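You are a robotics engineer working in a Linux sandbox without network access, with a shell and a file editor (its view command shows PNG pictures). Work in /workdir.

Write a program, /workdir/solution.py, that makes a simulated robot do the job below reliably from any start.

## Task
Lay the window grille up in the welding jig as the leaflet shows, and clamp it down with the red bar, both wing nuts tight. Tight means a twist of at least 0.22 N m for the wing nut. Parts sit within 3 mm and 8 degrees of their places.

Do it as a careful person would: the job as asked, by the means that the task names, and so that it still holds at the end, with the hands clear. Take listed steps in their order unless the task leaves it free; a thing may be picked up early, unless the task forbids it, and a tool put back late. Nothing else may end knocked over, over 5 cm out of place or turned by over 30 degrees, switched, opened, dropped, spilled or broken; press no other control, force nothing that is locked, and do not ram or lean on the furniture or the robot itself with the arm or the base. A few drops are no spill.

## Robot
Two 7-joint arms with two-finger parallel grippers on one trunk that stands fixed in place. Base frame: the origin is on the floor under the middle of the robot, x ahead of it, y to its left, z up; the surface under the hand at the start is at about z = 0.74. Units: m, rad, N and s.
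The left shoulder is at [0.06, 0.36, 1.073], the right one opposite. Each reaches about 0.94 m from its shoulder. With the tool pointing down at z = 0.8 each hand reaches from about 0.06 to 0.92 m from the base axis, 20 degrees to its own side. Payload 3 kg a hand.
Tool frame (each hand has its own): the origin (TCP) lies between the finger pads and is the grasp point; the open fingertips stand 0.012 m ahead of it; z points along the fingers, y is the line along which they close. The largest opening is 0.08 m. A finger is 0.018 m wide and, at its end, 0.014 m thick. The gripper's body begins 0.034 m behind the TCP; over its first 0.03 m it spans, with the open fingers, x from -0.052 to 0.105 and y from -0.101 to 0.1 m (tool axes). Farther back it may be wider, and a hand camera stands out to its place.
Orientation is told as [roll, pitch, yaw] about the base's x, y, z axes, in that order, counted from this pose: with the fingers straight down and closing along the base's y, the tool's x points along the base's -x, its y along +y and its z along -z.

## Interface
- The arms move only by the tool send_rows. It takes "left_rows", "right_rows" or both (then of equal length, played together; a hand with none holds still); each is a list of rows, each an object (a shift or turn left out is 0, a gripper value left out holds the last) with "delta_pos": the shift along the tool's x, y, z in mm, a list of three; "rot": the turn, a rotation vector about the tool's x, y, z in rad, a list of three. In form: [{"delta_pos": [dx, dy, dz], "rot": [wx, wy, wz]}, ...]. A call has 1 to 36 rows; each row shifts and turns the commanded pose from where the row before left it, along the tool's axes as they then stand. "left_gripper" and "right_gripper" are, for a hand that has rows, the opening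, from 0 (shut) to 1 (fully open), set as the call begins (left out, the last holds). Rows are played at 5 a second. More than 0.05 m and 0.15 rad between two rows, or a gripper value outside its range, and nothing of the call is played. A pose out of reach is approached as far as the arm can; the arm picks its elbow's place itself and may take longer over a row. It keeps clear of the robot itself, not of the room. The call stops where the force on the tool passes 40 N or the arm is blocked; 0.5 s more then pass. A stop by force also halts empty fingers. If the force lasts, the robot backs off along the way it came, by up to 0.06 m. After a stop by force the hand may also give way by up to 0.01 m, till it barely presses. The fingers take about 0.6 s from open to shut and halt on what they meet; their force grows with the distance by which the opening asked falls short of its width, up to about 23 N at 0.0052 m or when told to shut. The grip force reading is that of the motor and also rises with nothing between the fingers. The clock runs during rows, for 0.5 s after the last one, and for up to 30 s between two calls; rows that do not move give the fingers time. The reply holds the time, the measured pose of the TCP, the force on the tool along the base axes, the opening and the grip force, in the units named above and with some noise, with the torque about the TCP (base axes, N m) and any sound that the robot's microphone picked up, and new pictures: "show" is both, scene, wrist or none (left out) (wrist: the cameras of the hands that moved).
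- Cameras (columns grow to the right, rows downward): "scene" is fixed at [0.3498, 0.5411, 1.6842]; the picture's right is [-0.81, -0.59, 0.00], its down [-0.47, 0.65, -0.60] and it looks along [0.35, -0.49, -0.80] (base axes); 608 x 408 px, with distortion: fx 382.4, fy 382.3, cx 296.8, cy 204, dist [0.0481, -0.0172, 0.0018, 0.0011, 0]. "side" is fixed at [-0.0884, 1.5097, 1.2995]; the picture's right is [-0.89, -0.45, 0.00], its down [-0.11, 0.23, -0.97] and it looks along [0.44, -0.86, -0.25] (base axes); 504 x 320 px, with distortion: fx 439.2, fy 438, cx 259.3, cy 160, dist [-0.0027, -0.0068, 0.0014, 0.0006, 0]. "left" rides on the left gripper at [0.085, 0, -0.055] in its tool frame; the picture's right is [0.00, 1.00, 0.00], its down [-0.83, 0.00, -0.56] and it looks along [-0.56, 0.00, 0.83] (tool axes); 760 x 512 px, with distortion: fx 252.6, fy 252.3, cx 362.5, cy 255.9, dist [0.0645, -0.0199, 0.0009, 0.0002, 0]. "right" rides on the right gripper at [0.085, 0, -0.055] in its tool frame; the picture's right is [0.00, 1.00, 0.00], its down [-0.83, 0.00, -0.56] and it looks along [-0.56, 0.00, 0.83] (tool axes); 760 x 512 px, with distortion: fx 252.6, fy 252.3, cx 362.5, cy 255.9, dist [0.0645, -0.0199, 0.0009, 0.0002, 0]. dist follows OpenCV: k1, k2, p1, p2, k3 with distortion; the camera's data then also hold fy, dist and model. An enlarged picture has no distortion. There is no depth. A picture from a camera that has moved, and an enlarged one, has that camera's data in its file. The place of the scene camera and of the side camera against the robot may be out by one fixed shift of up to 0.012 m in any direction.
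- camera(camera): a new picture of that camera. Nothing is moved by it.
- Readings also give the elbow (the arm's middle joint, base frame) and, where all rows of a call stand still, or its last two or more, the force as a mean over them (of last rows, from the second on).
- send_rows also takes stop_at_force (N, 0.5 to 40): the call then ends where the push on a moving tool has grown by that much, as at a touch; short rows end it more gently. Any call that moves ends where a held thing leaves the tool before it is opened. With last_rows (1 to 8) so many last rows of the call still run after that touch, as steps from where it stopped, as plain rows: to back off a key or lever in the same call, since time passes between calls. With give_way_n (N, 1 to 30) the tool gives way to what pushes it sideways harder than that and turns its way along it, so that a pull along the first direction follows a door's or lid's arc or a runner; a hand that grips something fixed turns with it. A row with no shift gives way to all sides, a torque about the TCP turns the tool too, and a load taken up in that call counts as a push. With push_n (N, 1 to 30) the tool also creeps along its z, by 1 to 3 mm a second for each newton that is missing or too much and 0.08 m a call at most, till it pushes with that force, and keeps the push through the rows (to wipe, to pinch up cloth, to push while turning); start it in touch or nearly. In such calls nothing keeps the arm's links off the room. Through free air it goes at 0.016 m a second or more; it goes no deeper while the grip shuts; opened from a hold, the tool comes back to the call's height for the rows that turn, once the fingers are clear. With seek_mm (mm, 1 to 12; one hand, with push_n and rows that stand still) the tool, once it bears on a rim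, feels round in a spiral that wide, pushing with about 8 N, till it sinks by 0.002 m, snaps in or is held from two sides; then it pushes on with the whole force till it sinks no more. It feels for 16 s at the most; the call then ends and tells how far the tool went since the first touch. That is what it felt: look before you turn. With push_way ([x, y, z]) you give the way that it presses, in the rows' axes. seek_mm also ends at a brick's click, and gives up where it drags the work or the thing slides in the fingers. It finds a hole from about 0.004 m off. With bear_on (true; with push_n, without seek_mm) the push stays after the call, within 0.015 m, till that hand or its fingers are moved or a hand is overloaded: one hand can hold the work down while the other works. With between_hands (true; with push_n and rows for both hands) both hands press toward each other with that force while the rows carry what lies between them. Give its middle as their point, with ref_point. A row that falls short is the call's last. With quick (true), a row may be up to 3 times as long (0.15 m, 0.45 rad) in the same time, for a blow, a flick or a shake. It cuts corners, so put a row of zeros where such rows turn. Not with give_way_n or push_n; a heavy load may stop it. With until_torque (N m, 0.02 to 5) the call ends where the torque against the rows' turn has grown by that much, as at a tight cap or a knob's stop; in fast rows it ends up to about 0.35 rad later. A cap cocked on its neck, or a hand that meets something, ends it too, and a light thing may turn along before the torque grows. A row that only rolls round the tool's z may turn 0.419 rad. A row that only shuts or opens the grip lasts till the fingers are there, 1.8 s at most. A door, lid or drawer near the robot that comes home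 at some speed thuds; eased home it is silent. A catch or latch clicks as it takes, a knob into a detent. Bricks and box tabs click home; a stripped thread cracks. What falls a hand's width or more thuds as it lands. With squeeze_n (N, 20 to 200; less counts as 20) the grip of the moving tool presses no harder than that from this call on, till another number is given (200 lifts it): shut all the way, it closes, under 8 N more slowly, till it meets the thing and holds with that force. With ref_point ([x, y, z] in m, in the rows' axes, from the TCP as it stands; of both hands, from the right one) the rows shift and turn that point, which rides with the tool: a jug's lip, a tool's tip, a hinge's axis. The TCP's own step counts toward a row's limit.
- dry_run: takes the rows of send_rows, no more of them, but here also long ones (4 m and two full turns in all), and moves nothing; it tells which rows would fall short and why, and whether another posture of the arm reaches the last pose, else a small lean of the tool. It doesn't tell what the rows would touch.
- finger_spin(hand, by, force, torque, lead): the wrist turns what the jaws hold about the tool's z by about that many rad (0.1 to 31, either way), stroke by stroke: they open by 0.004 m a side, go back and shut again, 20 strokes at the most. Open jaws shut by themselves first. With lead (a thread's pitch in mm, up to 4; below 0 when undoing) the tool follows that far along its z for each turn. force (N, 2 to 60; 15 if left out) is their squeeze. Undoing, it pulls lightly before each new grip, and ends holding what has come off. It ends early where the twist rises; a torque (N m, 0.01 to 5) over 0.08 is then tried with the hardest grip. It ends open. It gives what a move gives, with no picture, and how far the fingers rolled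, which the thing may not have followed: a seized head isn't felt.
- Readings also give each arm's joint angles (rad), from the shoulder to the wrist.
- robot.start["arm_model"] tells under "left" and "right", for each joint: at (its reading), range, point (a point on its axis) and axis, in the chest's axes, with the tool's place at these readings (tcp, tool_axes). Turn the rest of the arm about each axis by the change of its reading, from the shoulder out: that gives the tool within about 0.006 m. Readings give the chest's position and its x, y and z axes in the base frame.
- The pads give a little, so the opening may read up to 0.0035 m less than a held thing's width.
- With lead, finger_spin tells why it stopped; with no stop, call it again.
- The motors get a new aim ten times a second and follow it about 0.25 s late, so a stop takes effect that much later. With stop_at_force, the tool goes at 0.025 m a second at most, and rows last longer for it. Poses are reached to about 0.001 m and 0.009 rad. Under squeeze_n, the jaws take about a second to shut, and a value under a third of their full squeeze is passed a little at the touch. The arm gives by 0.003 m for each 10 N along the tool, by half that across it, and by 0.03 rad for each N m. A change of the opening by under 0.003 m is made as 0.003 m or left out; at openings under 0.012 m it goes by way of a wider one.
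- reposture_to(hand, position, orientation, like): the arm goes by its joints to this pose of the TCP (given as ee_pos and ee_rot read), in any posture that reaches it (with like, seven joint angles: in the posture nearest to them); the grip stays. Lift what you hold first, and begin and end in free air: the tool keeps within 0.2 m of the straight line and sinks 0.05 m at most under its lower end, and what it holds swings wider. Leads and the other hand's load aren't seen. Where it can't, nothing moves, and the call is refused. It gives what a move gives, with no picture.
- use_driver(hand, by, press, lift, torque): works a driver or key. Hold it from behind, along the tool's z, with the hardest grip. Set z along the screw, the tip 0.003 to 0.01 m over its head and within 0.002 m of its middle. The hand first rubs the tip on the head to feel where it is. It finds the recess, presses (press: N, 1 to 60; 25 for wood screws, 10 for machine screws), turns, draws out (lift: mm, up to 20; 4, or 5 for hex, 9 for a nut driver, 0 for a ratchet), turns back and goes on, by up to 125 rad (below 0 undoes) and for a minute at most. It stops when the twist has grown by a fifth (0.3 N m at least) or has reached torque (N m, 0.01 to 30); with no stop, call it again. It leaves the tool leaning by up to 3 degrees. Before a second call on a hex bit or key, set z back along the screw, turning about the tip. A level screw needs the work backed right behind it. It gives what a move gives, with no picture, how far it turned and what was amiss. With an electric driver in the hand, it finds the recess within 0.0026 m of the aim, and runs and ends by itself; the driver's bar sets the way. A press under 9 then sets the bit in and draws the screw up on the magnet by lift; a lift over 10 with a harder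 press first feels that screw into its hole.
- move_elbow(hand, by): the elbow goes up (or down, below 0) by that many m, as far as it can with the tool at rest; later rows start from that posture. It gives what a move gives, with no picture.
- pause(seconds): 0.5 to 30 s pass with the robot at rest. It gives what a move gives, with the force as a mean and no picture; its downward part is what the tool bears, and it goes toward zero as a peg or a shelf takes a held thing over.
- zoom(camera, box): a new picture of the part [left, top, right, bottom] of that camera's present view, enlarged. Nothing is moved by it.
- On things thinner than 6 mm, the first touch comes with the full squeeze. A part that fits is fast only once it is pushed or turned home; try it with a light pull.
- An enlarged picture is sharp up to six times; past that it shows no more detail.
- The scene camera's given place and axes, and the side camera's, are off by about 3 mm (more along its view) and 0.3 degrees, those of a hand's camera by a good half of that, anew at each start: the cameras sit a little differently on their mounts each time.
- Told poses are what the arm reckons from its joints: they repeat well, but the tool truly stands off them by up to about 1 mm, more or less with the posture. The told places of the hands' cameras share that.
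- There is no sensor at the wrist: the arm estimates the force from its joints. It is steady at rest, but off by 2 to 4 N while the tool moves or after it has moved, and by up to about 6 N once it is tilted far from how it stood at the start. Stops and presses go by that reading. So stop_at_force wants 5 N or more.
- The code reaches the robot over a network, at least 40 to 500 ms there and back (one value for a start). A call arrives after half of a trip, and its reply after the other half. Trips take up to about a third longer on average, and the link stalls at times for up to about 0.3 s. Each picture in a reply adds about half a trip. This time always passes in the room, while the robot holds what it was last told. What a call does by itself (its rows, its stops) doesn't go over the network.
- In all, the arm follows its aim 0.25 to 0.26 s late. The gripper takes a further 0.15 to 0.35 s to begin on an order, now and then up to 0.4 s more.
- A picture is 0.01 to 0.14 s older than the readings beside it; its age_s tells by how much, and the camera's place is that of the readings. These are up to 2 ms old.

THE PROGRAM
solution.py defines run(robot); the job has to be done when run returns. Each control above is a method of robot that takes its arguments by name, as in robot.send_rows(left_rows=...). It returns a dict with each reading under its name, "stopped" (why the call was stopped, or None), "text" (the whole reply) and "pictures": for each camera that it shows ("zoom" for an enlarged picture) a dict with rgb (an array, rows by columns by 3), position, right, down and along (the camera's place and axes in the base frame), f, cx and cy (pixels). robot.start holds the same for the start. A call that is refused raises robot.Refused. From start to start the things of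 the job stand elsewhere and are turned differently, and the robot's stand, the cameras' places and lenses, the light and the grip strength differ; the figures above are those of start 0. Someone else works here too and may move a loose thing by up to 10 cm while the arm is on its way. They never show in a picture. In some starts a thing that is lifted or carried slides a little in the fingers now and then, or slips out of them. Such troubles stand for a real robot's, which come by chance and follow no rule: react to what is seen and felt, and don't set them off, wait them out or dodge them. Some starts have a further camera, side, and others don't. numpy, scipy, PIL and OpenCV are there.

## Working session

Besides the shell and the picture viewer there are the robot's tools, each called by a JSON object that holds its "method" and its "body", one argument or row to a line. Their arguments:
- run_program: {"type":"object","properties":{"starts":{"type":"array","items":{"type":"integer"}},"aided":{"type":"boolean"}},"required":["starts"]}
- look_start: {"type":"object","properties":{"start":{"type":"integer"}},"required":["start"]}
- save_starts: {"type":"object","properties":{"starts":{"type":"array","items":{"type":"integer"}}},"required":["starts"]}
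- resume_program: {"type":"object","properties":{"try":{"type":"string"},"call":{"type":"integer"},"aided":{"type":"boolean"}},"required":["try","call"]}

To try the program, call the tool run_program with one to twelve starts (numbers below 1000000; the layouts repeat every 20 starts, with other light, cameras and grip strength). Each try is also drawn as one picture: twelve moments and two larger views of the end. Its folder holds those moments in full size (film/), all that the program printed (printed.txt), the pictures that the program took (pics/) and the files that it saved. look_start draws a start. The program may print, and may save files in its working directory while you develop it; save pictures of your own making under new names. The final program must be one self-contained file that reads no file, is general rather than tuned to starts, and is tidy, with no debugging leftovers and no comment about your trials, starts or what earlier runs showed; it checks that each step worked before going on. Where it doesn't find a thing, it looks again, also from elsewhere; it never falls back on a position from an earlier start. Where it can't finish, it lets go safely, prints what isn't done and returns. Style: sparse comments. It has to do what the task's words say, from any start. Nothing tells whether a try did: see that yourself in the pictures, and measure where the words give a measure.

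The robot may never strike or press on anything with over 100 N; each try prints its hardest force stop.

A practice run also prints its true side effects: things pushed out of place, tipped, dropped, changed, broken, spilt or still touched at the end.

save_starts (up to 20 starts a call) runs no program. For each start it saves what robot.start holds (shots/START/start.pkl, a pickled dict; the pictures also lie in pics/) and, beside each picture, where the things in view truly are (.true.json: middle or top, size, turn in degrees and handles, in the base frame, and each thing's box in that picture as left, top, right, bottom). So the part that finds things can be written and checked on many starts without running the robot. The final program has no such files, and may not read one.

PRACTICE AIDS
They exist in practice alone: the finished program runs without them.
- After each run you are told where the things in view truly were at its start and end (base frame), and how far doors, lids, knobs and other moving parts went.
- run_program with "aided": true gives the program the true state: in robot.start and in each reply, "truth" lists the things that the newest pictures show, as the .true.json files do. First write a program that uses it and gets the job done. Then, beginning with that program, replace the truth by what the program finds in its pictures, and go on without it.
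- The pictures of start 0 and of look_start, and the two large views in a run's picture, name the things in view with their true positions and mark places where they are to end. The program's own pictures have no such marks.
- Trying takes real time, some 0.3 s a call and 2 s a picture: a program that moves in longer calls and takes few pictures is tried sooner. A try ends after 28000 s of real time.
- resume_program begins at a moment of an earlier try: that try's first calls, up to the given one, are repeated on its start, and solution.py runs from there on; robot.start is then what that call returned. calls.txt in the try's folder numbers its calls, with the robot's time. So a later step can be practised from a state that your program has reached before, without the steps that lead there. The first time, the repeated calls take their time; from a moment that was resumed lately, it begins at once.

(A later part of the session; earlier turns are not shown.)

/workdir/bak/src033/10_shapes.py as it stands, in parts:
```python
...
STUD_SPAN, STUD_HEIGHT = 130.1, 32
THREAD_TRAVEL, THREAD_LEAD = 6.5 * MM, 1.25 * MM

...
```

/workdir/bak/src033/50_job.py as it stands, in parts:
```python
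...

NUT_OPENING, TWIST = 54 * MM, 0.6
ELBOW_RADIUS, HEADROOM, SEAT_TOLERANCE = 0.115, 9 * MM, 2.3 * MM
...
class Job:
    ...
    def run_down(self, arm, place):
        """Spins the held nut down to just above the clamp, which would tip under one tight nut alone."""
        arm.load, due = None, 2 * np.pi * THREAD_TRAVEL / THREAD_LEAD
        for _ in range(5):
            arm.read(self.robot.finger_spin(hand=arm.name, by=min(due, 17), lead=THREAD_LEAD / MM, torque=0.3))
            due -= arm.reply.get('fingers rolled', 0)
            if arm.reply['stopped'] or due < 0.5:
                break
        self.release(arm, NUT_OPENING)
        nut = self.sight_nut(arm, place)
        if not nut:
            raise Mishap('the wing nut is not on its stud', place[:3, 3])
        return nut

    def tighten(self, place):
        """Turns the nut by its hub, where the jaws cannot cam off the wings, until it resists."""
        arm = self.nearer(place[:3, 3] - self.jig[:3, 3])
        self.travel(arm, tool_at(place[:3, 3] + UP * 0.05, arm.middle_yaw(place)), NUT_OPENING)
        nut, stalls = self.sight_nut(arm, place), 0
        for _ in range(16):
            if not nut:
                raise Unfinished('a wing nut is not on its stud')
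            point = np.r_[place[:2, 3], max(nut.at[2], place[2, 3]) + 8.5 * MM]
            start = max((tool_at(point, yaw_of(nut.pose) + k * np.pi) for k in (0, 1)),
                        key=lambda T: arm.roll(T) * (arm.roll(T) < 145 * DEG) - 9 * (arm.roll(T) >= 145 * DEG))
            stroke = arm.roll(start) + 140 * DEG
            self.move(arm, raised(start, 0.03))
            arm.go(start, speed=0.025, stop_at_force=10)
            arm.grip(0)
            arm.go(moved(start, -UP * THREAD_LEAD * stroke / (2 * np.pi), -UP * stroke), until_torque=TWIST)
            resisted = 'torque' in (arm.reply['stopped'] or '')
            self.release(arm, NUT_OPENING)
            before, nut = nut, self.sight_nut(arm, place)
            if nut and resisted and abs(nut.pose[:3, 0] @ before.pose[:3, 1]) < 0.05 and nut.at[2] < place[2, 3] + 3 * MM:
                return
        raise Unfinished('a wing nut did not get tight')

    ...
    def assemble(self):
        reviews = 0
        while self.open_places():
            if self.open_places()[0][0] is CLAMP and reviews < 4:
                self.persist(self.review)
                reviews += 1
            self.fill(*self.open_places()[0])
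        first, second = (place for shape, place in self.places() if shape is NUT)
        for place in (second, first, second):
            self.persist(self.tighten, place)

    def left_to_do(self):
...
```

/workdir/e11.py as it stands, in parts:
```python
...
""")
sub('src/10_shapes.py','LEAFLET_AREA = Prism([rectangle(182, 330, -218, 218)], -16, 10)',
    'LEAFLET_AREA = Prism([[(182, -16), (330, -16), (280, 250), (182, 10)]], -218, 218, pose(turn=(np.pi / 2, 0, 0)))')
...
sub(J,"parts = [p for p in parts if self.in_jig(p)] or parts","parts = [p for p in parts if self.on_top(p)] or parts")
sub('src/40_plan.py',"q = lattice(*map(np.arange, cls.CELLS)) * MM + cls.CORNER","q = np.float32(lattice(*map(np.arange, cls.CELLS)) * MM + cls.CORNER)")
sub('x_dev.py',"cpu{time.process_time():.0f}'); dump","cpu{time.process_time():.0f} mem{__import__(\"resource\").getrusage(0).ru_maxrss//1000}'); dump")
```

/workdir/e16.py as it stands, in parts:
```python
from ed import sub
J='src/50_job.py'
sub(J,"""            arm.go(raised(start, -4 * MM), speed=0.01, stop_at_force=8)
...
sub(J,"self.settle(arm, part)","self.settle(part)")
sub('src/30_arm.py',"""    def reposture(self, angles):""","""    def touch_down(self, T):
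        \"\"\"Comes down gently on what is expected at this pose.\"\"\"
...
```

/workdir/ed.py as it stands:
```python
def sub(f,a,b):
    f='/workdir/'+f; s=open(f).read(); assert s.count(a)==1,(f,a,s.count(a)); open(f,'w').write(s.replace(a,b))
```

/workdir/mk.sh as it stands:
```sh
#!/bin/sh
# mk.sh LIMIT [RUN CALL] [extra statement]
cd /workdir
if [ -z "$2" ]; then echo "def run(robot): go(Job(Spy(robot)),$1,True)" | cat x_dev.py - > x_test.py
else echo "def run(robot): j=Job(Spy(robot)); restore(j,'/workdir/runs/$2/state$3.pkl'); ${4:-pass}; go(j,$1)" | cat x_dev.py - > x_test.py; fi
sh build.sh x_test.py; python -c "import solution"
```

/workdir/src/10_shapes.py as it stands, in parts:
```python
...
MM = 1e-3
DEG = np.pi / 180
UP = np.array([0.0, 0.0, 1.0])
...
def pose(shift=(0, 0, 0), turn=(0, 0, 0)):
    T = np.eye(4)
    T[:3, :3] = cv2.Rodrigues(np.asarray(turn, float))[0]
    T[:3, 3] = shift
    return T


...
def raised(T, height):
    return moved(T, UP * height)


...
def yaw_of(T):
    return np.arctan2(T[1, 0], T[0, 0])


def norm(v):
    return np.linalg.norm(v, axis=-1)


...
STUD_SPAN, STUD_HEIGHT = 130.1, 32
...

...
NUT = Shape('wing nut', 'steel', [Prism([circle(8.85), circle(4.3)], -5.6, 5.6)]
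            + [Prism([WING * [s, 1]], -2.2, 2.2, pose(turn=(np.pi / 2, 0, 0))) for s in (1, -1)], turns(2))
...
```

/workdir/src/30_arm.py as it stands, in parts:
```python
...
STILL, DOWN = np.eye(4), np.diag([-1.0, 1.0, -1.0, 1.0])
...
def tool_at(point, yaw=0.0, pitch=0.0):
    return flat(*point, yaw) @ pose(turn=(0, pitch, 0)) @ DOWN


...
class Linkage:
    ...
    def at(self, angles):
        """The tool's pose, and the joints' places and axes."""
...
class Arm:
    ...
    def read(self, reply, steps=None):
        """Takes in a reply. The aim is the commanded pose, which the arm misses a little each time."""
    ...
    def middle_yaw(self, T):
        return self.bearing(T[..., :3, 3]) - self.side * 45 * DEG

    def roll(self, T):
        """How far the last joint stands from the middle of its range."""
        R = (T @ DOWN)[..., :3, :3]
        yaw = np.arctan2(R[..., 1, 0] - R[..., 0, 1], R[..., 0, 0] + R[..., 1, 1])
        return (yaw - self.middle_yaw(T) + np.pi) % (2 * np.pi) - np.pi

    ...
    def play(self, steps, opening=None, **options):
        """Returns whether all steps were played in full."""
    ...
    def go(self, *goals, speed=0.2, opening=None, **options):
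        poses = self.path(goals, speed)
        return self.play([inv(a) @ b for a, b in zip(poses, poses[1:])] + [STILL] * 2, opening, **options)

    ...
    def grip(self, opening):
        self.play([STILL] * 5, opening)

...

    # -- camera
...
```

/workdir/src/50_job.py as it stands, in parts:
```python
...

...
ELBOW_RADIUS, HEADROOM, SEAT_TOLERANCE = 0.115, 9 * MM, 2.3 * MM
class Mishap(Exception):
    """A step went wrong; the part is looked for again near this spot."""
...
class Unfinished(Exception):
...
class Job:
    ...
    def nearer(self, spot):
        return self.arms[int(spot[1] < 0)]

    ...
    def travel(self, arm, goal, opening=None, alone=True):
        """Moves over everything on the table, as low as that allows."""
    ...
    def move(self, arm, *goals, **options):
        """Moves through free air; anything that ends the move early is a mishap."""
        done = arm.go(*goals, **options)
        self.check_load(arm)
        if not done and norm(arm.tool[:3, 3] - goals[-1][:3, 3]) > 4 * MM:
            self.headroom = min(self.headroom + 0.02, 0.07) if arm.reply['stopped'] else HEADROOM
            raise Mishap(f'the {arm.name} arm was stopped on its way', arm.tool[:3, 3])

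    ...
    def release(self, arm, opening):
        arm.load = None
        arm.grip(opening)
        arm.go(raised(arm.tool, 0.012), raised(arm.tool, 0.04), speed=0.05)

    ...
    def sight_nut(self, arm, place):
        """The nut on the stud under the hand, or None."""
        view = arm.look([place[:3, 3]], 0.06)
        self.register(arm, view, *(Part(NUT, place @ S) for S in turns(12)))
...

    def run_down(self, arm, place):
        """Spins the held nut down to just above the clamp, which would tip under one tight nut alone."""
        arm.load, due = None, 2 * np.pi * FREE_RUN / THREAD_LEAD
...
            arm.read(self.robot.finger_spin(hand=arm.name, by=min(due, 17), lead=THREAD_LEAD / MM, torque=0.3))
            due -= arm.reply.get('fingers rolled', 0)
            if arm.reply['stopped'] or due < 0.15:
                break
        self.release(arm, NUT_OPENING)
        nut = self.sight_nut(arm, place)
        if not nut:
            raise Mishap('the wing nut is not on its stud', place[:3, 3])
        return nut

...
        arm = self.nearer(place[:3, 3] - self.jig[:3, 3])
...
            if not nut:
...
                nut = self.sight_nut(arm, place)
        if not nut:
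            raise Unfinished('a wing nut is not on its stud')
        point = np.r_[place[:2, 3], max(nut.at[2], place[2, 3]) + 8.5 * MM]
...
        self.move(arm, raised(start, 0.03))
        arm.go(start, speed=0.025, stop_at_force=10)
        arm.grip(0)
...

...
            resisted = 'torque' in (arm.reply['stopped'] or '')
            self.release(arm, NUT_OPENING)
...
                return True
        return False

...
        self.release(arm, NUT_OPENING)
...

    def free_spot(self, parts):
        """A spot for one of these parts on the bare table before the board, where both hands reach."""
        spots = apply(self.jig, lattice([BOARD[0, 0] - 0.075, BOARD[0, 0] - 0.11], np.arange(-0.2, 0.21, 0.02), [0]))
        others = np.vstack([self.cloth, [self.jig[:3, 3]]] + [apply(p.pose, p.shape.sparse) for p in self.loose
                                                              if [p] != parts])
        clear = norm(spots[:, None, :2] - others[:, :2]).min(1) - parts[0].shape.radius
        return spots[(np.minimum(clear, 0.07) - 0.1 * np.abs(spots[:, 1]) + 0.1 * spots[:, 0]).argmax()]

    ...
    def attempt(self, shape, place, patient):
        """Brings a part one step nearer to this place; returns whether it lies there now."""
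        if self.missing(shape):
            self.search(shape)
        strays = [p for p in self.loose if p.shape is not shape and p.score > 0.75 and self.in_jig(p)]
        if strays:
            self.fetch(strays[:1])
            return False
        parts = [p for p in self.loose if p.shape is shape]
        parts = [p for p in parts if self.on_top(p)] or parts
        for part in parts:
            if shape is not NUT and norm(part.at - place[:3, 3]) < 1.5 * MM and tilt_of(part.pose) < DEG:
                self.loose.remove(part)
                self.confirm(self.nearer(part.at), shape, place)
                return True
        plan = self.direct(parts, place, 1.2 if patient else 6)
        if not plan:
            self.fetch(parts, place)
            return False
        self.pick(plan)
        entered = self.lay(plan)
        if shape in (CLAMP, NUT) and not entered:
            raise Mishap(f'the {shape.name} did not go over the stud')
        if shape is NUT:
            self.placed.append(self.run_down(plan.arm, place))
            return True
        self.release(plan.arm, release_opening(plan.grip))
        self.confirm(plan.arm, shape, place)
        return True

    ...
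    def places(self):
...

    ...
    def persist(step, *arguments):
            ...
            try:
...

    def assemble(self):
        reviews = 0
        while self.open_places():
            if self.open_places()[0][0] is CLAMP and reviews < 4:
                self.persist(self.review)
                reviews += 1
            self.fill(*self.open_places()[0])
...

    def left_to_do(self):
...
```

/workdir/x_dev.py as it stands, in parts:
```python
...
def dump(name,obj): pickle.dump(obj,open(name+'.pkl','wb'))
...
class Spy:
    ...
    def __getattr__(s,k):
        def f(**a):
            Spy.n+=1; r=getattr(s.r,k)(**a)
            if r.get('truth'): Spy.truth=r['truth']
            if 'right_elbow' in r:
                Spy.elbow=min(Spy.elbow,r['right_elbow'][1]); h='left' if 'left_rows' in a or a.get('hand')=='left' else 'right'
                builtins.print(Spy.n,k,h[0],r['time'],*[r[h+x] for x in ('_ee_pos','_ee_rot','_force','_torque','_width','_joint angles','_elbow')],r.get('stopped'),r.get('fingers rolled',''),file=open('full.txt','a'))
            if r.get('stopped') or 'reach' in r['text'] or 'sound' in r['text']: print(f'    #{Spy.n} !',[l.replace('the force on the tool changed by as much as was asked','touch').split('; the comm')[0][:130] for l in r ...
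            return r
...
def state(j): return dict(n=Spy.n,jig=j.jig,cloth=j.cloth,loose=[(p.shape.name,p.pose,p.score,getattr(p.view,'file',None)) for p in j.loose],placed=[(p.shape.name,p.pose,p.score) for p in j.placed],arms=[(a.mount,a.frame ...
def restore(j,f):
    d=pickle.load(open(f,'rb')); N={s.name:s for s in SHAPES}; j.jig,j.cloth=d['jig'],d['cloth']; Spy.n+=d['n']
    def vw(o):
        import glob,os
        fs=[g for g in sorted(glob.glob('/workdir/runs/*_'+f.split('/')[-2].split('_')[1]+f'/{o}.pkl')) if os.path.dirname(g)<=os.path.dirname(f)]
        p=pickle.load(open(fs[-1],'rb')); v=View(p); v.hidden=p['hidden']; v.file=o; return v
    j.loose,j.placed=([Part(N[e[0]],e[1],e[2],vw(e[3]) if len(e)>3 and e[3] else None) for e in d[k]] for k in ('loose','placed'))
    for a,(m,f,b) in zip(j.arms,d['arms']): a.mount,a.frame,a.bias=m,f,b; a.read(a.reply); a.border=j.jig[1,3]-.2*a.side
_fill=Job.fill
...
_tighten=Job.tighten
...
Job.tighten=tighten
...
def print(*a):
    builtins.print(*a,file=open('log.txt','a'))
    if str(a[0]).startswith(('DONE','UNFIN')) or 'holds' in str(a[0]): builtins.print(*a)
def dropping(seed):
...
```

```bash
cd /workdir && cat > e17.py <<'EOF'
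from ed import sub
import re
f='src/50_job.py'
s=open(f).read()
a=s.index('    def tighten(self, place):'); b=s.index('    def free_spot(self, parts):')
s=s[:a]+'''    def take_hub(self, place, way):
        """Grips a nut by its hub, where the jaws cannot cam off the wings, to turn it that way (1 tightens)."""
        arm = self.nearer(place[:3, 3] - self.jig[:3, 3])
        nut = norm((arm.tool - place)[:2, 3]) < 5 * MM and self.sight_nut(arm, place)
        for yaw in (0, 0.8, -0.8):
            if not nut:
                self.travel(arm, tool_at(place[:3, 3] + UP * 0.05, arm.middle_yaw(place) + yaw), NUT_OPENING)
                nut = self.sight_nut(arm, place)
        if not nut:
            raise Unfinished('a wing nut is not on its stud')
        point = np.r_[place[:2, 3], max(nut.at[2], place[2, 3]) + 8.5 * MM]
        grips = [tool_at(point, yaw_of(nut.pose) - way * WING_PLAY + k * np.pi) for k in (0, 1)]
        start = max((T for T in grips if abs(arm.roll(T)) < 145 * DEG), key=lambda T: way * arm.roll(T))
        self.move(arm, raised(start, 0.03))
        arm.go(start, speed=0.025, stop_at_force=10)
        arm.grip(0)
        return arm, nut

    def turn_nut(self, place, angle):
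        """Turns a nut that far, or until it resists tightening; returns whether it resisted."""
        way, due, step = np.sign(angle), abs(angle), 5 * DEG
        screw = pose((0, 0, THREAD_LEAD * way * step / (2 * np.pi)), (0, 0, way * step))
        while due > step / 2:
            arm, nut = self.take_hub(place, way)
            rows = min(round(min(way * arm.roll(arm.tool) + 140 * DEG, due) / step), 34)
            arm.play([screw] * rows + [STILL] * 2, until_torque=TWIST if way > 0 else 3 * TWIST)
            resisted = 'torque' in (arm.reply['stopped'] or '')
            self.release(arm, NUT_OPENING)
            due -= rows * step
            if resisted and nut.at[2] < place[2, 3] + 3 * MM:
                return True
        return False

    def holds(self, place):
        """Measures the twist that turns the nut back by a hair, and tightens it again."""
        arm, _ = self.take_hub(place, -1)
        arm.play([pose(turn=(0, 0, -3 * DEG))] * 6 + [STILL] * 2)
        loaded = arm.twist()
        self.release(arm, NUT_OPENING)
        twist = arm.twist() - loaded
        print(f'the {arm.name} wing nut holds {twist:.2f} N m')
        return self.turn_nut(place, 2 * np.pi) and twist > LEAST_TWIST

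    def tighten(self):
        """A nut that came down on a tipped clamp jams without holding; then both are eased and it goes first."""
        second, first = (place for shape, place in self.places() if shape is NUT)
        for tries in range(4):
            if tries:
                self.turn_nut(second, -np.pi / 2)
                self.turn_nut(first, -2 * np.pi * tries)
            for place in (first, second):
                self.turn_nut(place, 16 * np.pi)
            if not self.holds(second):
                first, second = second, first
            elif self.holds(first):
                return
        raise Unfinished('a wing nut did not get tight')

'''+s[b:]
open(f,'w').write(s)
sub(f,"NUT_OPENING, TWIST = 54 * MM, 0.6","NUT_OPENING, WING_PLAY, TWIST, LEAST_TWIST = 54 * MM, 30 * DEG, 0.6, 0.27")
sub(f,"2 * np.pi * THREAD_TRAVEL / THREAD_LEAD","2 * np.pi * FREE_RUN / THREAD_LEAD")
sub(f,"        for _ in range(5):\n            arm.read(self.robot.finger_spin(hand=arm.name, by=min(due, 17),","        for _ in range(6):\n            arm.read(self.robot.finger_spin(hand=arm.name, by=min(due, 17),")
sub(f,"due < 0.5:","due < 0.15:")
sub(f,'''        first, second = (place for shape, place in self.places() if shape is NUT)
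        for place in (second, first, second):
            self.persist(self.tighten, place)
''','''        self.persist(self.tighten)
''')
sub('src/10_shapes.py',"THREAD_TRAVEL, THREAD_LEAD = 6.5 * MM, 1.25 * MM","THREAD_START, FREE_RUN, THREAD_LEAD = 6.5 * MM, 7.35 * MM, 1.25 * MM")
sub('src/40_plan.py',"THREAD_TRAVEL","THREAD_START")
sub('src/30_arm.py','''        self.play([STILL] * 5, opening)
''','''        self.play([STILL] * 5, opening)

    def twist(self):
        return np.mean([self.robot.pause(seconds=0.5)[self.name + '_torque'][2] for _ in range(8)])
''')
sub('x_dev.py',"def tighten(s,place): print(f'#{Spy.n} == tighten'); dump(f'state{Spy.n}',state(s)); _tighten(s,place)","def tighten(s): print(f'#{Spy.n} == tighten'); dump(f'state{Spy.n}',state(s)); _tighten(s)\nwrap(Job,'turn_nut',lambda s,r,p,a:f'{a/DEG:.0f} {r}')\nwrap(Job,'take_hub',lambda s,r,p,w:f'{r[0].name[0]} {w} yaw {yaw_of(r[1].pose)/DEG:.0f} roll {r[0].roll(r[0].tool)/DEG:.0f}')")
sub('x_dev.py',"if str(a[0]).startswith(('DONE','UNFIN')):","if str(a[0]).startswith(('DONE','UNFIN')) or 'holds' in str(a[0]):")
sub('x_dev.py',"a.mount,a.frame,a.bias=m,f,b; a.read(a.reply)","a.mount,a.frame,a.bias=m,f,b; a.read(a.reply); a.border=j.jig[1,3]-.2*a.side")
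sub('x_dev.py',"r.get('stopped'),file=open('full.txt','a'))","r.get('stopped'),r.get('fingers rolled',''),file=open('full.txt','a'))")
EOF
python e17.py && sh mk.sh 40 033_start135 341
```

```text
(no output)
```

{"method": "resume_program", "body": {
  "try": "033_start135",
  "call": 341
}}

```text
start 135: the program ran to its end; ended at 2327 s after 470 calls; force stops 0; side effects: none; picture: runs/042_start135/film.png
truly, at the start (base frame, m): long rail middle [0.725, 0.251, 0.756], turned -90.0 degrees; long rail middle [0.725, 0.287, 0.756], turned -90.0 degrees; plain bar middle [0.725, 0.179, 0.756], turned -90.0 degrees; plain bar middle [0.725, 0.215, 0.756], turned -90.0 degrees; twisted bar middle [0.725, 0.107, 0.756], turned -90.0 degrees; twisted bar middle [0.725, 0.143, 0.756], turned -90.0 degrees; iron scroll middle [0.823, -0.285, 0.756], turned -90.0 degrees; iron scroll middle [0.851, -0.367, 0.756], turned -88.0 degrees; iron scroll middle [0.834, -0.469, 0.756], turned 157.0 degrees; iron scroll middle [0.719, -0.273, 0.756], turned 87.0 degrees; iron ring middle [0.723, -0.371, 0.756], turned -90.0 degrees; iron ring middle [0.737, -0.452, 0.756], turned 129.0 degrees; brass diamond middle [0.622, -0.438, 0.756], turned -51.0 degrees; brass spear tip middle [0.426, -0.456, 0.746], turned 33.0 degrees; brass spear tip middle [0.517, -0.413, 0.746], turned -62.0 degrees; clamp bar middle [0.725, 0.327, 0.754], turned -90.0 degrees
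truly, at the end (base frame, m): long rail middle [0.615, -0.077, 0.762], turned -180.0 degrees; long rail middle [0.796, -0.076, 0.762], turned -180.0 degrees; plain bar middle [0.705, 0.027, 0.762], turned -90.0 degrees; plain bar middle [0.706, -0.18, 0.762], turned 90.0 degrees; twisted bar middle [0.706, -0.041, 0.762], turned -90.0 degrees; twisted bar middle [0.706, -0.111, 0.762], turned 90.0 degrees; iron scroll middle [0.663, -0.007, 0.762], turned -90.0 degrees; iron scroll middle [0.748, -0.007, 0.762], turned -90.0 degrees; iron scroll middle [0.664, -0.146, 0.762], turned 90.0 degrees; iron scroll middle [0.748, -0.145, 0.762], turned 90.0 degrees; iron ring middle [0.65, -0.077, 0.762], turned -131.0 degrees; iron ring middle [0.762, -0.076, 0.762], turned 90.0 degrees; brass diamond middle [0.706, -0.077, 0.762], turned 0.0 degrees; brass spear tip middle [0.822, -0.111, 0.762], turned -90.0 degrees; brass spear tip middle [0.822, -0.042, 0.762], turned -90.0 degrees; clamp bar middle [0.706, -0.077, 0.772], turned -180.0 degrees
the right wing nut holds 0.05 N m
the left wing nut holds 0.18 N m
the right wing nut holds 0.15 N m
the left wing nut holds 0.16 N m
UNFINISHED 811 Unfinished('a wing nut did not get tight')
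```

```bash
cd /workdir; grep -v track runs/042_start135/log.txt | cut -c1-200 | head -70; grep finger_spin runs/042_start135/full.txt | awk '{print $1,$3,$NF}'
```

```text
#343 == 16 wing nut cpu1 mem195
  #343 pick r c0.0 at[ 530.8 -283.1  744. ] t0 g0/0/40 o52 tcp13 p0 roll0 sl140 to [ 705.6 -205.7]
  #346 again 0.88 [0.5 0.3 0.9][0.  0.  0.4] 
  #349 grip 39.4
  #356 lower True [0.3 0.6 1.8][-0.   0.   0.1] F[-2.7  1.4  3.4] w39.4 partz 34.3
    #359 ! ['stopped: the grip shut on nothing']
#362 == 17 wing nut cpu5 mem350
  #362 pick r c0.5 at[ 550.9 -199.1  743.9] t0 g0/0/40 o52 tcp18 p-0 roll0 sl37 to [705.8  54.5]
  #364 again 0.94 [0.1 0.4 0.9][-0.   0.   0.3] 
  #367 grip 39.4
  #374 lower True [-0.2  0.1  1.1][ 0.1  0.2 -0.2] F[-1.9 -0.1  2.8] w39.4 partz 33.6
    #377 ! ['stopped: the grip shut on nothing']
#380 == tighten
  #386 grip 17.4
  #386 take_hub l 1.0 yaw 24 roll 64
  #393 grip 17.4
  #393 take_hub l 1.0 yaw 28 roll 69
    #394 ! ['stopped in row 8 (left hand): the torque grew by the amount asked']
  #396 turn_nut 2880 True
  #402 grip 17.4
  #402 take_hub r 1.0 yaw 2 roll 93
  #409 grip 17.4
  #409 take_hub r 1.0 yaw 17 roll 108
    #410 ! ['stopped in row 5 (right hand): the torque grew by the amount asked']
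  #412 turn_nut 2880 True
  #416 grip 17.4
  #416 take_hub r -1 yaw 10 roll -19
the right wing nut holds 0.05 N m
  #439 grip 17.4
  #439 take_hub r 1.0 yaw 23 roll 114
    #440 ! ['stopped in row 6 (right hand): the torque grew by the amount asked']
  #442 turn_nut 360 True
  #448 grip 17.4
  #448 take_hub l -1.0 yaw 2 roll -78
  #451 turn_nut -90 False
  #457 grip 17.4
  #457 take_hub r -1.0 yaw 10 roll -19
  #464 grip 17.4
  #464 take_hub r -1.0 yaw -14 roll -43
  #471 grip 17.4
  #471 take_hub r -1.0 yaw -19 roll -47
  #474 turn_nut -360 False
  #478 grip 17.4
  #478 take_hub r 1.0 yaw 12 roll 103
  #485 grip 17.4
  #485 take_hub r 1.0 yaw 16 roll 107
  #492 grip 17.4
  #492 take_hub r 1.0 yaw 20 roll 112
    #493 ! ['stopped in row 6 (right hand): the torque grew by the amount asked']
  #495 turn_nut 2880 True
  #501 grip 17.4
  #501 take_hub l 1.0 yaw 86 roll 127
    #502 ! ['stopped in row 31 (left hand): the torque grew by the amount asked']
  #504 turn_nut 2880 True
  #508 grip 17.4
  #508 take_hub l -1 yaw -56 roll -136
the left wing nut holds 0.18 N m
  #531 grip 17.4
  #531 take_hub l 1.0 yaw -44 roll -4
    #532 ! ['stopped in row 4 (left hand): the torque grew by the amount asked']
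  #534 turn_nut 360 True
  #540 grip 17.4
  #540 take_hub r -1.0 yaw 2 roll -27
  #543 turn_nut -90 False
  #549 grip 17.4
  #549 take_hub l -1.0 yaw -50 roll -130
  #556 grip 17.4
  #556 take_hub l -1.0 yaw -66 roll 35
  #563 grip 17.4
  #563 take_hub l -1.0 yaw 40 roll -40
357 r 17.0
358 r 17.0
359 r 1.047
375 r 17.0
376 r 17.0
377 r 1.047
```

```bash
cd /workdir; python - <<'EOF'
import re,numpy as np
L={int(l.split()[0]):l for l in open('runs/042_start135/full.txt')}
def show(a,b):
    acc=[]
    for n in range(a,b+1):
        if n not in L: continue
        l=L[n]; v=[eval(x) for x in re.findall(r'\[[^]]*\]',l)]; w=re.findall(r'\] (0\.\d+) \[',l)
        if l.split()[1]=='pause': acc.append(v[3][2]); continue
        if acc: print('   pause',acc,round(np.mean(acc),2)); acc=[]
        print(n,l.split()[1][:6],l.split()[2],v[0],v[1][2],v[2],v[3],w)
show(355,361); show(409,441); show(501,534)
EOF
```

```text
355 send_r r [0.7062, -0.2059, 0.8113] 2.093 [0.0, -1.4, -0.2] [0.12, -0.19, 0.05] ['0.0394']
356 send_r r [0.707, -0.205, 0.8023] 2.094 [-2.7, 1.4, 3.4] [0.14, -0.11, 0.0] ['0.0394']
357 finger r [0.7072, -0.2049, 0.7996] 0.784 [-0.5, -1.9, 1.2] [0.21, -0.16, -0.1] ['0.0603']
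358 finger r [0.7074, -0.2054, 0.7971] -0.52 [-0.3, 0.0, -0.1] [0.11, -0.11, -0.16] ['0.0603']
359 finger r [0.7069, -0.2053, 0.794] 0.538 [0.8, -0.2, 1.0] [0.22, -0.18, -0.19] ['0.0174']
360 send_r r [0.7069, -0.2053, 0.794] 0.538 [0.8, -0.4, 1.2] [0.23, -0.18, -0.19] ['0.0545']
361 send_r r [0.7067, -0.2052, 0.8342] 0.538 [-0.3, -0.8, -0.1] [0.11, -0.15, -0.2] ['0.0545']
409 send_r r [0.7055, -0.2051, 0.7923] 2.914 [0.7, 2.4, 0.7] [0.22, -0.32, 0.09] ['0.0174']
410 send_r r [0.7066, -0.2054, 0.7922] 2.644 [2.2, -1.1, 0.1] [0.25, -0.22, 0.33] ['0.0186']
411 send_r r [0.7066, -0.2054, 0.7922] 2.628 [0.4, -2.1, 1.0] [0.21, -0.16, -0.28] ['0.0536']
412 send_r r [0.7059, -0.2056, 0.8325] 2.62 [-1.0, -0.8, 1.0] [0.16, -0.34, -0.17] ['0.0536']
414 send_r r [0.7063, -0.2065, 0.8201] 0.689 [-0.3, -0.6, 2.0] [0.09, -0.26, -0.08] ['0.0536']
415 send_r r [0.707, -0.2063, 0.7903] 0.689 [-1.7, -0.9, 1.3] [0.22, -0.29, -0.21] ['0.0536']
416 send_r r [0.7066, -0.2058, 0.7902] 0.687 [-1.2, 0.7, 3.3] [0.27, -0.03, -0.15] ['0.0174']
417 send_r r [0.7068, -0.2057, 0.7902] 0.995 [0.5, 1.3, 0.3] [0.23, -0.23, -0.2] ['0.0177']
   pause [-0.15, -0.13, -0.12, -0.1, -0.1, -0.09, -0.13, -0.1] -0.12
426 send_r r [0.7068, -0.2063, 0.79] 0.998 [-1.7, -2.3, 0.8] [0.2, -0.47, -0.07] ['0.0539']
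427 send_r r [0.7068, -0.207, 0.8292] 0.998 [0.4, 0.2, 0.8] [-0.02, -0.01, -0.06] ['0.0539']
   pause [-0.06, -0.07, -0.05, -0.07, -0.06, -0.07, -0.07, -0.07] -0.06
437 send_r r [0.7069, -0.2069, 0.8207] 3.01 [-2.0, 0.1, 0.4] [0.09, -0.35, -0.11] ['0.0539']
438 send_r r [0.7065, -0.207, 0.7907] 3.01 [-0.3, 0.5, 2.4] [0.02, -0.14, 0.06] ['0.0539']
439 send_r r [0.707, -0.2056, 0.7912] 3.016 [1.0, 1.8, 1.0] [0.13, -0.14, -0.06] ['0.0174']
440 send_r r [0.7071, -0.2057, 0.7911] 2.667 [0.3, 0.6, 1.4] [-0.01, -0.44, 0.34] ['0.0183']
441 send_r r [0.7071, -0.2057, 0.7911] 2.656 [0.2, -0.8, 1.6] [0.14, -0.23, -0.13] ['0.0542']
501 send_r l [0.707, 0.0552, 0.7894] 0.99 [4.5, -0.7, -0.3] [0.03, 0.04, 0.13] ['0.0174']
502 send_r l [0.7068, 0.0548, 0.7891] -1.565 [-1.3, 0.3, -0.2] [-0.08, -0.04, 0.04] ['0.0177']
503 send_r l [0.7067, 0.0548, 0.789] -1.565 [-0.3, 0.0, -0.3] [-0.03, -0.02, 0.04] ['0.0536']
504 send_r l [0.7071, 0.055, 0.829] -1.565 [-0.9, -0.5, -1.8] [0.07, 0.0, -0.11] ['0.0536']
506 send_r l [0.707, 0.055, 0.8199] 2.693 [0.4, -1.7, -0.9] [0.21, 0.02, -0.01] ['0.0536']
507 send_r l [0.7066, 0.0548, 0.7901] 2.693 [0.3, -1.1, -0.7] [0.15, 0.1, 0.05] ['0.0536']
508 send_r l [0.7065, 0.0547, 0.7901] 2.691 [0.6, -1.8, -0.4] [0.2, 0.17, -0.11] ['0.0174']
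509 send_r l [0.7067, 0.0546, 0.7901] 2.99 [-0.7, 0.5, 1.5] [0.24, 0.26, -0.49] ['0.0183']
   pause [-0.07, -0.06, -0.05, -0.06, -0.04, -0.06, -0.06, -0.06] -0.06
518 send_r l [0.7067, 0.0545, 0.7902] 3.009 [0.7, -1.5, -0.2] [0.03, 0.19, 0.04] ['0.0539']
519 send_r l [0.707, 0.0554, 0.8302] 3.009 [1.0, -2.4, -1.6] [0.26, 0.12, -0.1] ['0.0539']
   pause [-0.06, -0.06, -0.06, -0.06, -0.06, -0.05, -0.06, -0.05] -0.06
529 send_r l [0.7068, 0.0547, 0.8199] -1.293 [0.7, -2.7, -0.3] [0.12, 0.07, -0.03] ['0.0539']
530 send_r l [0.7071, 0.055, 0.7898] -1.295 [0.0, -2.2, 0.8] [0.22, 0.14, 0.11] ['0.0539']
531 send_r l [0.7067, 0.0549, 0.7899] -1.292 [-1.0, -2.5, 1.3] [0.12, 0.08, 0.2] ['0.0174']
532 send_r l [0.7067, 0.0552, 0.7899] -1.473 [-1.3, 0.3, 0.6] [0.04, 0.14, -0.02] ['0.0177']
533 send_r l [0.7067, 0.0552, 0.7899] -1.473 [0.2, -1.0, -0.7] [0.03, 0.04, -0.04] ['0.0536']
534 send_r l [0.7066, 0.0548, 0.8303] -1.473 [-0.3, -2.8, -0.1] [0.28, -0.09, -0.19] ['0.0536']
```

```bash
cd /workdir; python - <<'EOF'
import re,glob
for r in sorted(glob.glob('runs/03[023]_start*')):
    log=open(r+'/log.txt').read()
    if '== tighten' not in log: continue
    out=[]
    for seg in log.split('== tighten')[1:3]:
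        out.append([[float(x) for x in re.findall(r'-?\d+\.\d*',l)][3] for l in seg.split('\n') if 'track' in l])
    print(r[-3:],out)
EOF
grep -n "NUT" src/10_shapes.py
```

```text
104 [[-1.6, -4.3, -2.1, -2.9], [-1.8, -2.6, -3.1, -2.1]]
105 [[-2.3, -2.1, -2.3, -4.5], [-0.4, -2.4, -2.6, -1.2]]
108 [[-0.2, -4.3, -3.4, -1.9, -1.9, -2.0], [-1.3, -2.9, -3.7, -2.6]]
111 [[-2.8, -2.6, -3.0, -1.1, -4.2], [-2.0, -2.4, -2.8, -2.9]]
120 [[-1.5, -3.8, -3.7, -1.6], [-2.1, -2.4, -1.7, -1.6]]
121 [[-1.2, -1.8, -2.2, -1.1], [-3.0, -2.6, -3.6, -2.6]]
126 [[-1.3, -2.6, -2.9, -1.5, -2.5], [-2.0, -3.2, -3.1, -2.3]]
127 [[-0.1, -3.8, -4.1, -2.1, -2.0], [-1.6, -2.7, -2.9, -2.9]]
129 [[-0.7, -2.1, -1.5, -2.7], [-2.0, -3.8, -2.5, -2.4]]
133 [[-1.4, -1.1, -2.8, -1.8], [-1.8, -1.9, -4.1, -4.1]]
134 [[-2.0, -4.5, -2.4, -4.0], [-1.7, -1.3, -0.9, -0.9]]
135 [[-2.6, -2.4, -1.9, -2.7, -2.7], [-0.9, -3.1, -1.2, -1.2]]
136 [[-2.7, -3.7, -4.1, -4.8], [-0.7, -1.9, -3.0, -3.3]]
137 [[-2.9, -3.2, -3.5, -3.2, -1.9], [-2.0, -2.0, -3.8, -3.9]]
139 [[-1.1, -4.4, -2.1, -3.5], [-2.9, -4.2, -2.4, -4.8]]
142 [[-1.3, -2.4, -2.9, -3.8, -3.8, -3.8], [-2.7, -2.5, -2.9, -2.9]]
260:NUT = Shape('wing nut', 'steel', [Prism([circle(8.85), circle(4.3)], -5.6, 5.6)]
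264:SHAPES = BARS + (SCROLL, RING, DIAMOND, SPEAR, NUT)
276:    (NUT, [(0, -STUD_SPAN, 26, 0), (0, STUD_SPAN, 26, 0)]),
```

```bash
cd /workdir && cat > e18.py <<'EOF'
from ed import sub
f='src/50_job.py'
s=open(f).read()
a=s.index('        for _ in range(6):\n            arm.read(self.robot.finger_spin'); b=s.index('    def take_hub(')
s=s[:a]+'''        for _ in range(5):
            arm.read(self.robot.finger_spin(hand=arm.name, by=min(due, 18.5), lead=THREAD_LEAD / MM, torque=0.3))
            due -= arm.reply.get('fingers rolled', 0)
            if arm.reply['stopped'] or due < 2 * np.pi:
                break
        self.release(arm, NUT_OPENING)
        nut = self.sight_nut(arm, place)
        if not nut:
            raise Mishap('the wing nut is not on its stud', place[:3, 3])
        self.placed.append(nut)
        with contextlib.suppress(Mishap):
            self.turn_nut(place, max(due, 0))

'''+s[b:]
open(f,'w').write(s)
sub(f,"            self.placed.append(self.run_down(plan.arm, place))\n","            self.run_down(plan.arm, place)\n")
sub(f,'''        arm.play([pose(turn=(0, 0, -3 * DEG))] * 6 + [STILL] * 2)
        loaded = arm.twist()
        self.release(arm, NUT_OPENING)
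        twist = arm.twist() - loaded
''','''        arm.play([pose(turn=(0, 0, -4 * DEG))] * 4)
        loaded = arm.twist()
        arm.grip(NUT_OPENING)
        twist = arm.twist() - loaded
        self.release(arm, NUT_OPENING)
''')
sub('src/30_arm.py',"np.mean([self.robot.pause(seconds=0.5)[self.name + '_torque'][2] for _ in range(8)])","self.robot.pause(seconds=0.5)[self.name + '_torque'][2]")
EOF
python e18.py && sh mk.sh 40 033_start135 341
```

```text
(no output)
```

{"method": "resume_program", "body": {
  "try": "033_start135",
  "call": 341
}}

```text
start 135: the program ran to its end; ended at 1501 s after 185 calls; force stops 0; side effects: none; picture: runs/043_start135/film.png
truly, at the start (base frame, m): long rail middle [0.725, 0.251, 0.756], turned -90.0 degrees; long rail middle [0.725, 0.287, 0.756], turned -90.0 degrees; plain bar middle [0.725, 0.179, 0.756], turned -90.0 degrees; plain bar middle [0.725, 0.215, 0.756], turned -90.0 degrees; twisted bar middle [0.725, 0.107, 0.756], turned -90.0 degrees; twisted bar middle [0.725, 0.143, 0.756], turned -90.0 degrees; iron scroll middle [0.823, -0.285, 0.756], turned -90.0 degrees; iron scroll middle [0.851, -0.367, 0.756], turned -88.0 degrees; iron scroll middle [0.834, -0.469, 0.756], turned 157.0 degrees; iron scroll middle [0.719, -0.273, 0.756], turned 87.0 degrees; iron ring middle [0.723, -0.371, 0.756], turned -90.0 degrees; iron ring middle [0.737, -0.452, 0.756], turned 129.0 degrees; brass diamond middle [0.622, -0.438, 0.756], turned -51.0 degrees; brass spear tip middle [0.426, -0.456, 0.746], turned 33.0 degrees; brass spear tip middle [0.517, -0.413, 0.746], turned -62.0 degrees; clamp bar middle [0.725, 0.327, 0.754], turned -90.0 degrees
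truly, at the end (base frame, m): long rail middle [0.615, -0.076, 0.762], turned -180.0 degrees; long rail middle [0.796, -0.075, 0.762], turned -180.0 degrees; plain bar middle [0.705, 0.028, 0.762], turned -90.0 degrees; plain bar middle [0.706, -0.179, 0.762], turned 90.0 degrees; twisted bar middle [0.706, -0.04, 0.762], turned -90.0 degrees; twisted bar middle [0.706, -0.11, 0.762], turned 90.0 degrees; iron scroll middle [0.663, -0.006, 0.762], turned -90.0 degrees; iron scroll middle [0.749, -0.006, 0.762], turned -90.0 degrees; iron scroll middle [0.664, -0.145, 0.762], turned 90.0 degrees; iron scroll middle [0.749, -0.144, 0.762], turned 90.0 degrees; iron ring middle [0.65, -0.076, 0.762], turned -131.0 degrees; iron ring middle [0.762, -0.076, 0.762], turned 90.0 degrees; brass diamond middle [0.706, -0.076, 0.762], turned 0.0 degrees; brass spear tip middle [0.823, -0.111, 0.762], turned -90.0 degrees; brass spear tip middle [0.823, -0.042, 0.762], turned -91.0 degrees; clamp bar middle [0.706, -0.076, 0.772], turned 180.0 degrees
the right wing nut holds 0.13 N m
the left wing nut holds 0.40 N m
the right wing nut holds 0.52 N m
DONE 526 mishaps 0 elbow 0.284 cpu 16
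```

```bash
cd /workdir; grep -v "track\|grip 17" runs/043_start135/log.txt | cut -c1-200 | head -50; grep finger_spin runs/043_start135/full.txt | awk '{print $1,$3,$NF}'
```

```text
#343 == 16 wing nut cpu1 mem195
  #343 pick r c0.0 at[ 530.8 -283.1  744. ] t0 g0/0/40 o52 tcp13 p0 roll0 sl140 to [ 705.6 -205.7]
  #346 again 0.87 [0.2 0.3 0.9][0.  0.  0.4] 
  #349 grip 39.4
  #356 lower True [0.2 0.2 1.7][-0.  -0.1  0.1] F[-1.1  1.1  2.1] w39.4 partz 34.2
  #365 take_hub r 1.0 yaw -20 roll 72
  #368 turn_nut 87 False
#368 == 17 wing nut cpu4 mem350
  #368 pick r c0.5 at[ 550.9 -199.1  743.9] t0 g0/0/40 o52 tcp18 p-0 roll0 sl37 to [705.8  54.5]
  #370 again 0.94 [-0.9 -0.7  0.2][-0.   0.   0.3] 
  #373 grip 39.4
    #380 ! ['stopped in row 7 (right hand): touch']
  #380 lower True [-0.2  0.4  0.9][-0.2 -0.2  0.2] F[-0.9 -1.6  1.4] w39.4 partz 33.4
  #391 take_hub l 1.0 yaw 15 roll 55
  #394 turn_nut 107 False
#394 == tighten
  #398 take_hub l 1.0 yaw -91 roll 130
    #399 ! ['stopped in row 17 (left hand): the torque grew by the amount asked']
  #401 turn_nut 2880 True
  #404 register 0.80 n657 [-0.1 -1.4  0.5][ 0. -0. -0.]
  #407 take_hub r 1.0 yaw 74 roll -14
  #414 take_hub r 1.0 yaw -43 roll 48
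    #415 ! ['stopped in row 4 (right hand): the torque grew by the amount asked']
  #417 turn_nut 2880 True
  #421 take_hub r -1 yaw -51 roll -79
the right wing nut holds 0.13 N m
  #431 take_hub r 1.0 yaw -41 roll 50
    #432 ! ['stopped in row 5 (right hand): the torque grew by the amount asked']
  #434 turn_nut 360 True
  #440 take_hub l -1.0 yaw 15 roll -65
  #443 turn_nut -90 False
  #449 take_hub r -1.0 yaw -55 roll -83
  #456 take_hub r -1.0 yaw -70 roll -98
  #463 take_hub r -1.0 yaw -78 roll -107
  #466 turn_nut -360 False
  #470 take_hub r 1.0 yaw -53 roll 39
  #477 take_hub r 1.0 yaw -48 roll 44
    #478 ! ['stopped in row 30 (right hand): the torque grew by the amount asked']
  #480 turn_nut 2880 True
  #486 take_hub l 1.0 yaw -80 roll 140
    #487 ! ['stopped in row 19 (left hand): the torque grew by the amount asked']
  #489 turn_nut 2880 True
  #493 take_hub l -1 yaw 17 roll -63
the left wing nut holds 0.40 N m
  #503 take_hub l 1.0 yaw 26 roll 66
    #504 ! ['stopped in row 6 (left hand): the torque grew by the amount asked']
  #506 turn_nut 360 True
  #512 take_hub r -1 yaw -3 roll -31
the right wing nut holds 0.52 N m
  #522 take_hub r 1.0 yaw 5 roll 97
357 r 18.5
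358 r 16.93
381 r 18.5
382 r 16.581
```

```bash
cd /workdir; cat > tq.py <<'EOF'
import re,sys,numpy as np
L={int(l.split()[0]):l for l in open(f'runs/{sys.argv[1]}/full.txt')}
for ab in sys.argv[2:]:
    a,b=map(int,ab.split('-'))
    for n in range(a,b+1):
        if n not in L: continue
        l=L[n]; v=[eval(x) for x in re.findall(r'\[[^]]*\]',l)]; w=re.findall(r'\] (0\.\d+) \[',l)
        print(n,l.split()[1][:6],l.split()[2],l.split()[3],v[0],round(v[1][2]*57.3),v[2],v[3][2],*w)
    print()
EOF
python tq.py 043_start135 356-360 380-384 398-400 407-409 414-416 421-426 431-433 477-479 486-488 493-497 503-505 512-516 522-524
```

```text
356 send_r r 790.8 [0.7075, -0.2065, 0.8026] 119 [-1.1, 1.1, 2.1] -0.01 0.0394
357 finger r 858.4 [0.7071, -0.2056, 0.7992] -41 [1.1, -0.8, 0.7] -0.14 0.0603
358 finger r 925.1 [0.707, -0.2052, 0.797] -112 [0.3, -0.3, -0.6] 0.0 0.0603
359 send_r r 927.0 [0.707, -0.2052, 0.797] -112 [0.5, -0.4, -0.6] 0.0 0.0545
360 send_r r 929.5 [0.7065, -0.2046, 0.8367] -112 [0.0, -1.4, -0.2] -0.16 0.0545

380 send_r r 973.8 [0.7077, 0.0545, 0.8086] 135 [-0.9, -1.6, 1.4] -0.1 0.0394
381 finger r 1040.0 [0.7067, 0.055, 0.806] -26 [1.1, -0.8, 0.1] -0.14 0.06
382 finger r 1105.0 [0.7071, 0.0551, 0.8028] -76 [-1.4, -0.6, -0.5] 0.01 0.06
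383 send_r r 1106.9 [0.7071, 0.0551, 0.8028] -76 [-1.5, -0.5, -0.5] 0.01 0.0542
384 send_r r 1109.4 [0.7068, 0.0551, 0.8427] -76 [-0.4, -0.7, -1.5] -0.16 0.0542

398 send_r l 1148.5 [0.7068, 0.055, 0.7907] 59 [0.6, -1.0, -2.3] 0.04 0.0174
399 send_r l 1154.0 [0.707, 0.0554, 0.7905] -20 [0.0, -1.2, 0.8] 0.1 0.018
400 send_r l 1156.3 [0.707, 0.0554, 0.7905] -20 [-0.3, -1.0, 0.7] 0.05 0.0539

407 send_r r 1173.8 [0.7058, -0.2061, 0.7923] 44 [0.4, -0.5, 1.1] -0.02 0.0174
408 send_r r 1181.5 [0.7067, -0.2049, 0.7921] -80 [0.9, 2.3, 0.6] 0.33 0.0183
409 send_r r 1183.6 [0.706, -0.2067, 0.7923] -81 [-0.4, -1.0, 0.5] -0.09 0.0542

414 send_r r 1197.8 [0.7072, -0.2056, 0.79] 107 [-3.2, -1.2, 1.9] -0.02 0.0174
415 send_r r 1199.2 [0.7071, -0.2054, 0.7901] 94 [1.3, -0.8, 1.6] -0.07 0.0177
416 send_r r 1201.6 [0.7071, -0.2054, 0.79] 95 [1.1, -1.0, 1.6] -0.11 0.0539

421 send_r r 1213.9 [0.7069, -0.2053, 0.79] -20 [-0.3, 0.4, 1.4] -0.25 0.0174
422 send_r r 1215.4 [0.707, -0.2054, 0.79] -5 [0.2, 4.1, 0.4] -0.42 0.018
423 pause r 1216.6 [0.7069, -0.2054, 0.79] -5 [0.3, 3.2, 0.3] -0.25 0.018
424 send_r r 1218.9 [0.7066, -0.2067, 0.7902] -4 [-0.8, -0.6, -0.5] -0.12 0.0539
425 pause r 1220.1 [0.7066, -0.2066, 0.7903] -4 [-0.8, -0.4, -0.5] -0.12 0.0539
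426 send_r r 1221.8 [0.7066, -0.2066, 0.7903] -4 [-0.7, -0.6, -0.5] -0.13 0.0539

431 send_r r 1234.4 [0.7067, -0.2052, 0.791] 109 [5.6, -1.2, 0.8] -0.01 0.0174
432 send_r r 1236.7 [0.7067, -0.2052, 0.7911] 89 [-0.8, 0.1, 1.8] 0.04 0.018
433 send_r r 1238.8 [0.7067, -0.2054, 0.791] 89 [-1.0, -0.7, 2.1] -0.15 0.0542

477 send_r r 1374.5 [0.7066, -0.2059, 0.7892] 103 [2.1, -0.4, 0.8] -0.07 0.0174
478 send_r r 1381.9 [0.7067, -0.2056, 0.7889] -38 [1.4, -0.9, 2.8] -0.11 0.0177
479 send_r r 1384.0 [0.7067, -0.2056, 0.7889] -38 [0.7, -0.9, 2.2] -0.11 0.0539

486 send_r l 1404.3 [0.7059, 0.0532, 0.7911] 70 [5.4, -3.7, 0.7] 0.16 0.0174
487 send_r l 1409.8 [0.7061, 0.0548, 0.791] -20 [1.6, 1.1, -0.7] 0.28 0.0183
488 send_r l 1411.9 [0.7061, 0.0548, 0.791] -20 [-0.4, -0.6, 0.2] -0.06 0.0542

493 send_r l 1424.6 [0.7061, 0.0544, 0.7922] -133 [1.0, -0.8, 0.2] -0.07 0.0174
494 send_r l 1426.0 [0.7063, 0.0548, 0.7922] -118 [2.2, -2.0, -1.8] -0.31 0.0183
495 pause r 1427.2 [0.4811, -0.5163, 0.9547] 0 [1.4, -0.3, 0.2] -0.26 0.0539
496 send_r l 1429.3 [0.7059, 0.0545, 0.7922] -117 [1.2, -2.5, -0.9] -0.03 0.0542
497 pause r 1430.5 [0.4811, -0.5163, 0.9548] 0 [1.3, -0.3, 0.2] -0.26 0.0539

503 send_r l 1444.8 [0.7055, 0.0551, 0.7916] -4 [0.8, -0.3, 0.2] 0.22 0.0174
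504 send_r l 1447.3 [0.7064, 0.055, 0.7917] -27 [0.5, -0.9, -0.2] 0.29 0.0183
505 send_r l 1449.4 [0.7064, 0.055, 0.7916] -28 [-0.7, -1.1, -2.2] -0.02 0.0542

512 send_r r 1468.0 [0.7053, -0.2061, 0.7915] 27 [-1.6, -0.5, -0.4] -0.09 0.0174
513 send_r r 1469.5 [0.7059, -0.2056, 0.7916] 42 [3.7, 3.0, 1.3] -0.69 0.0186
514 pause r 1470.7 [0.706, -0.2056, 0.7916] 42 [2.6, 2.7, 1.2] -0.56 0.0186
515 send_r r 1473.6 [0.7062, -0.2056, 0.7916] 41 [-0.5, -2.0, 0.3] -0.04 0.0542
516 pause r 1474.8 [0.7062, -0.2056, 0.7916] 41 [-0.4, -2.1, 0.2] -0.04 0.0542

522 send_r r 1488.5 [0.7056, -0.2053, 0.7911] 155 [1.2, 1.1, 1.3] 0.03 0.0174
523 send_r r 1489.8 [0.7065, -0.2056, 0.7911] 147 [1.8, 1.5, 0.9] -0.01 0.0177
524 send_r r 1491.9 [0.7062, -0.2055, 0.7909] 147 [-1.0, -0.8, 1.1] 0.02 0.0536
```

```bash
cd /workdir && cat > e19.py <<'EOF'
from ed import sub
f='src/50_job.py'
sub(f,'''        arm.play([pose(turn=(0, 0, -4 * DEG))] * 4)
        loaded = arm.twist()
        arm.grip(NUT_OPENING)
        twist = arm.twist() - loaded
''','''        torques = []
        for rows in (4, 1, 1):
            arm.play([pose(turn=(0, 0, -3 * DEG))] * rows)
            torques.append(arm.reply[arm.name + '_torque'][2])
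        arm.grip(NUT_OPENING)
        twist = self.robot.pause(seconds=0.5)[arm.name + '_torque'][2] - np.mean(torques)
''')
sub(f,"30 * DEG, 0.6, 0.27","30 * DEG, 0.75, 0.24")
sub('src/30_arm.py','''
    def twist(self):
        return self.robot.pause(seconds=0.5)[self.name + '_torque'][2]
''','')
EOF
python e19.py && sh mk.sh 40
```

```text
(no output)
```

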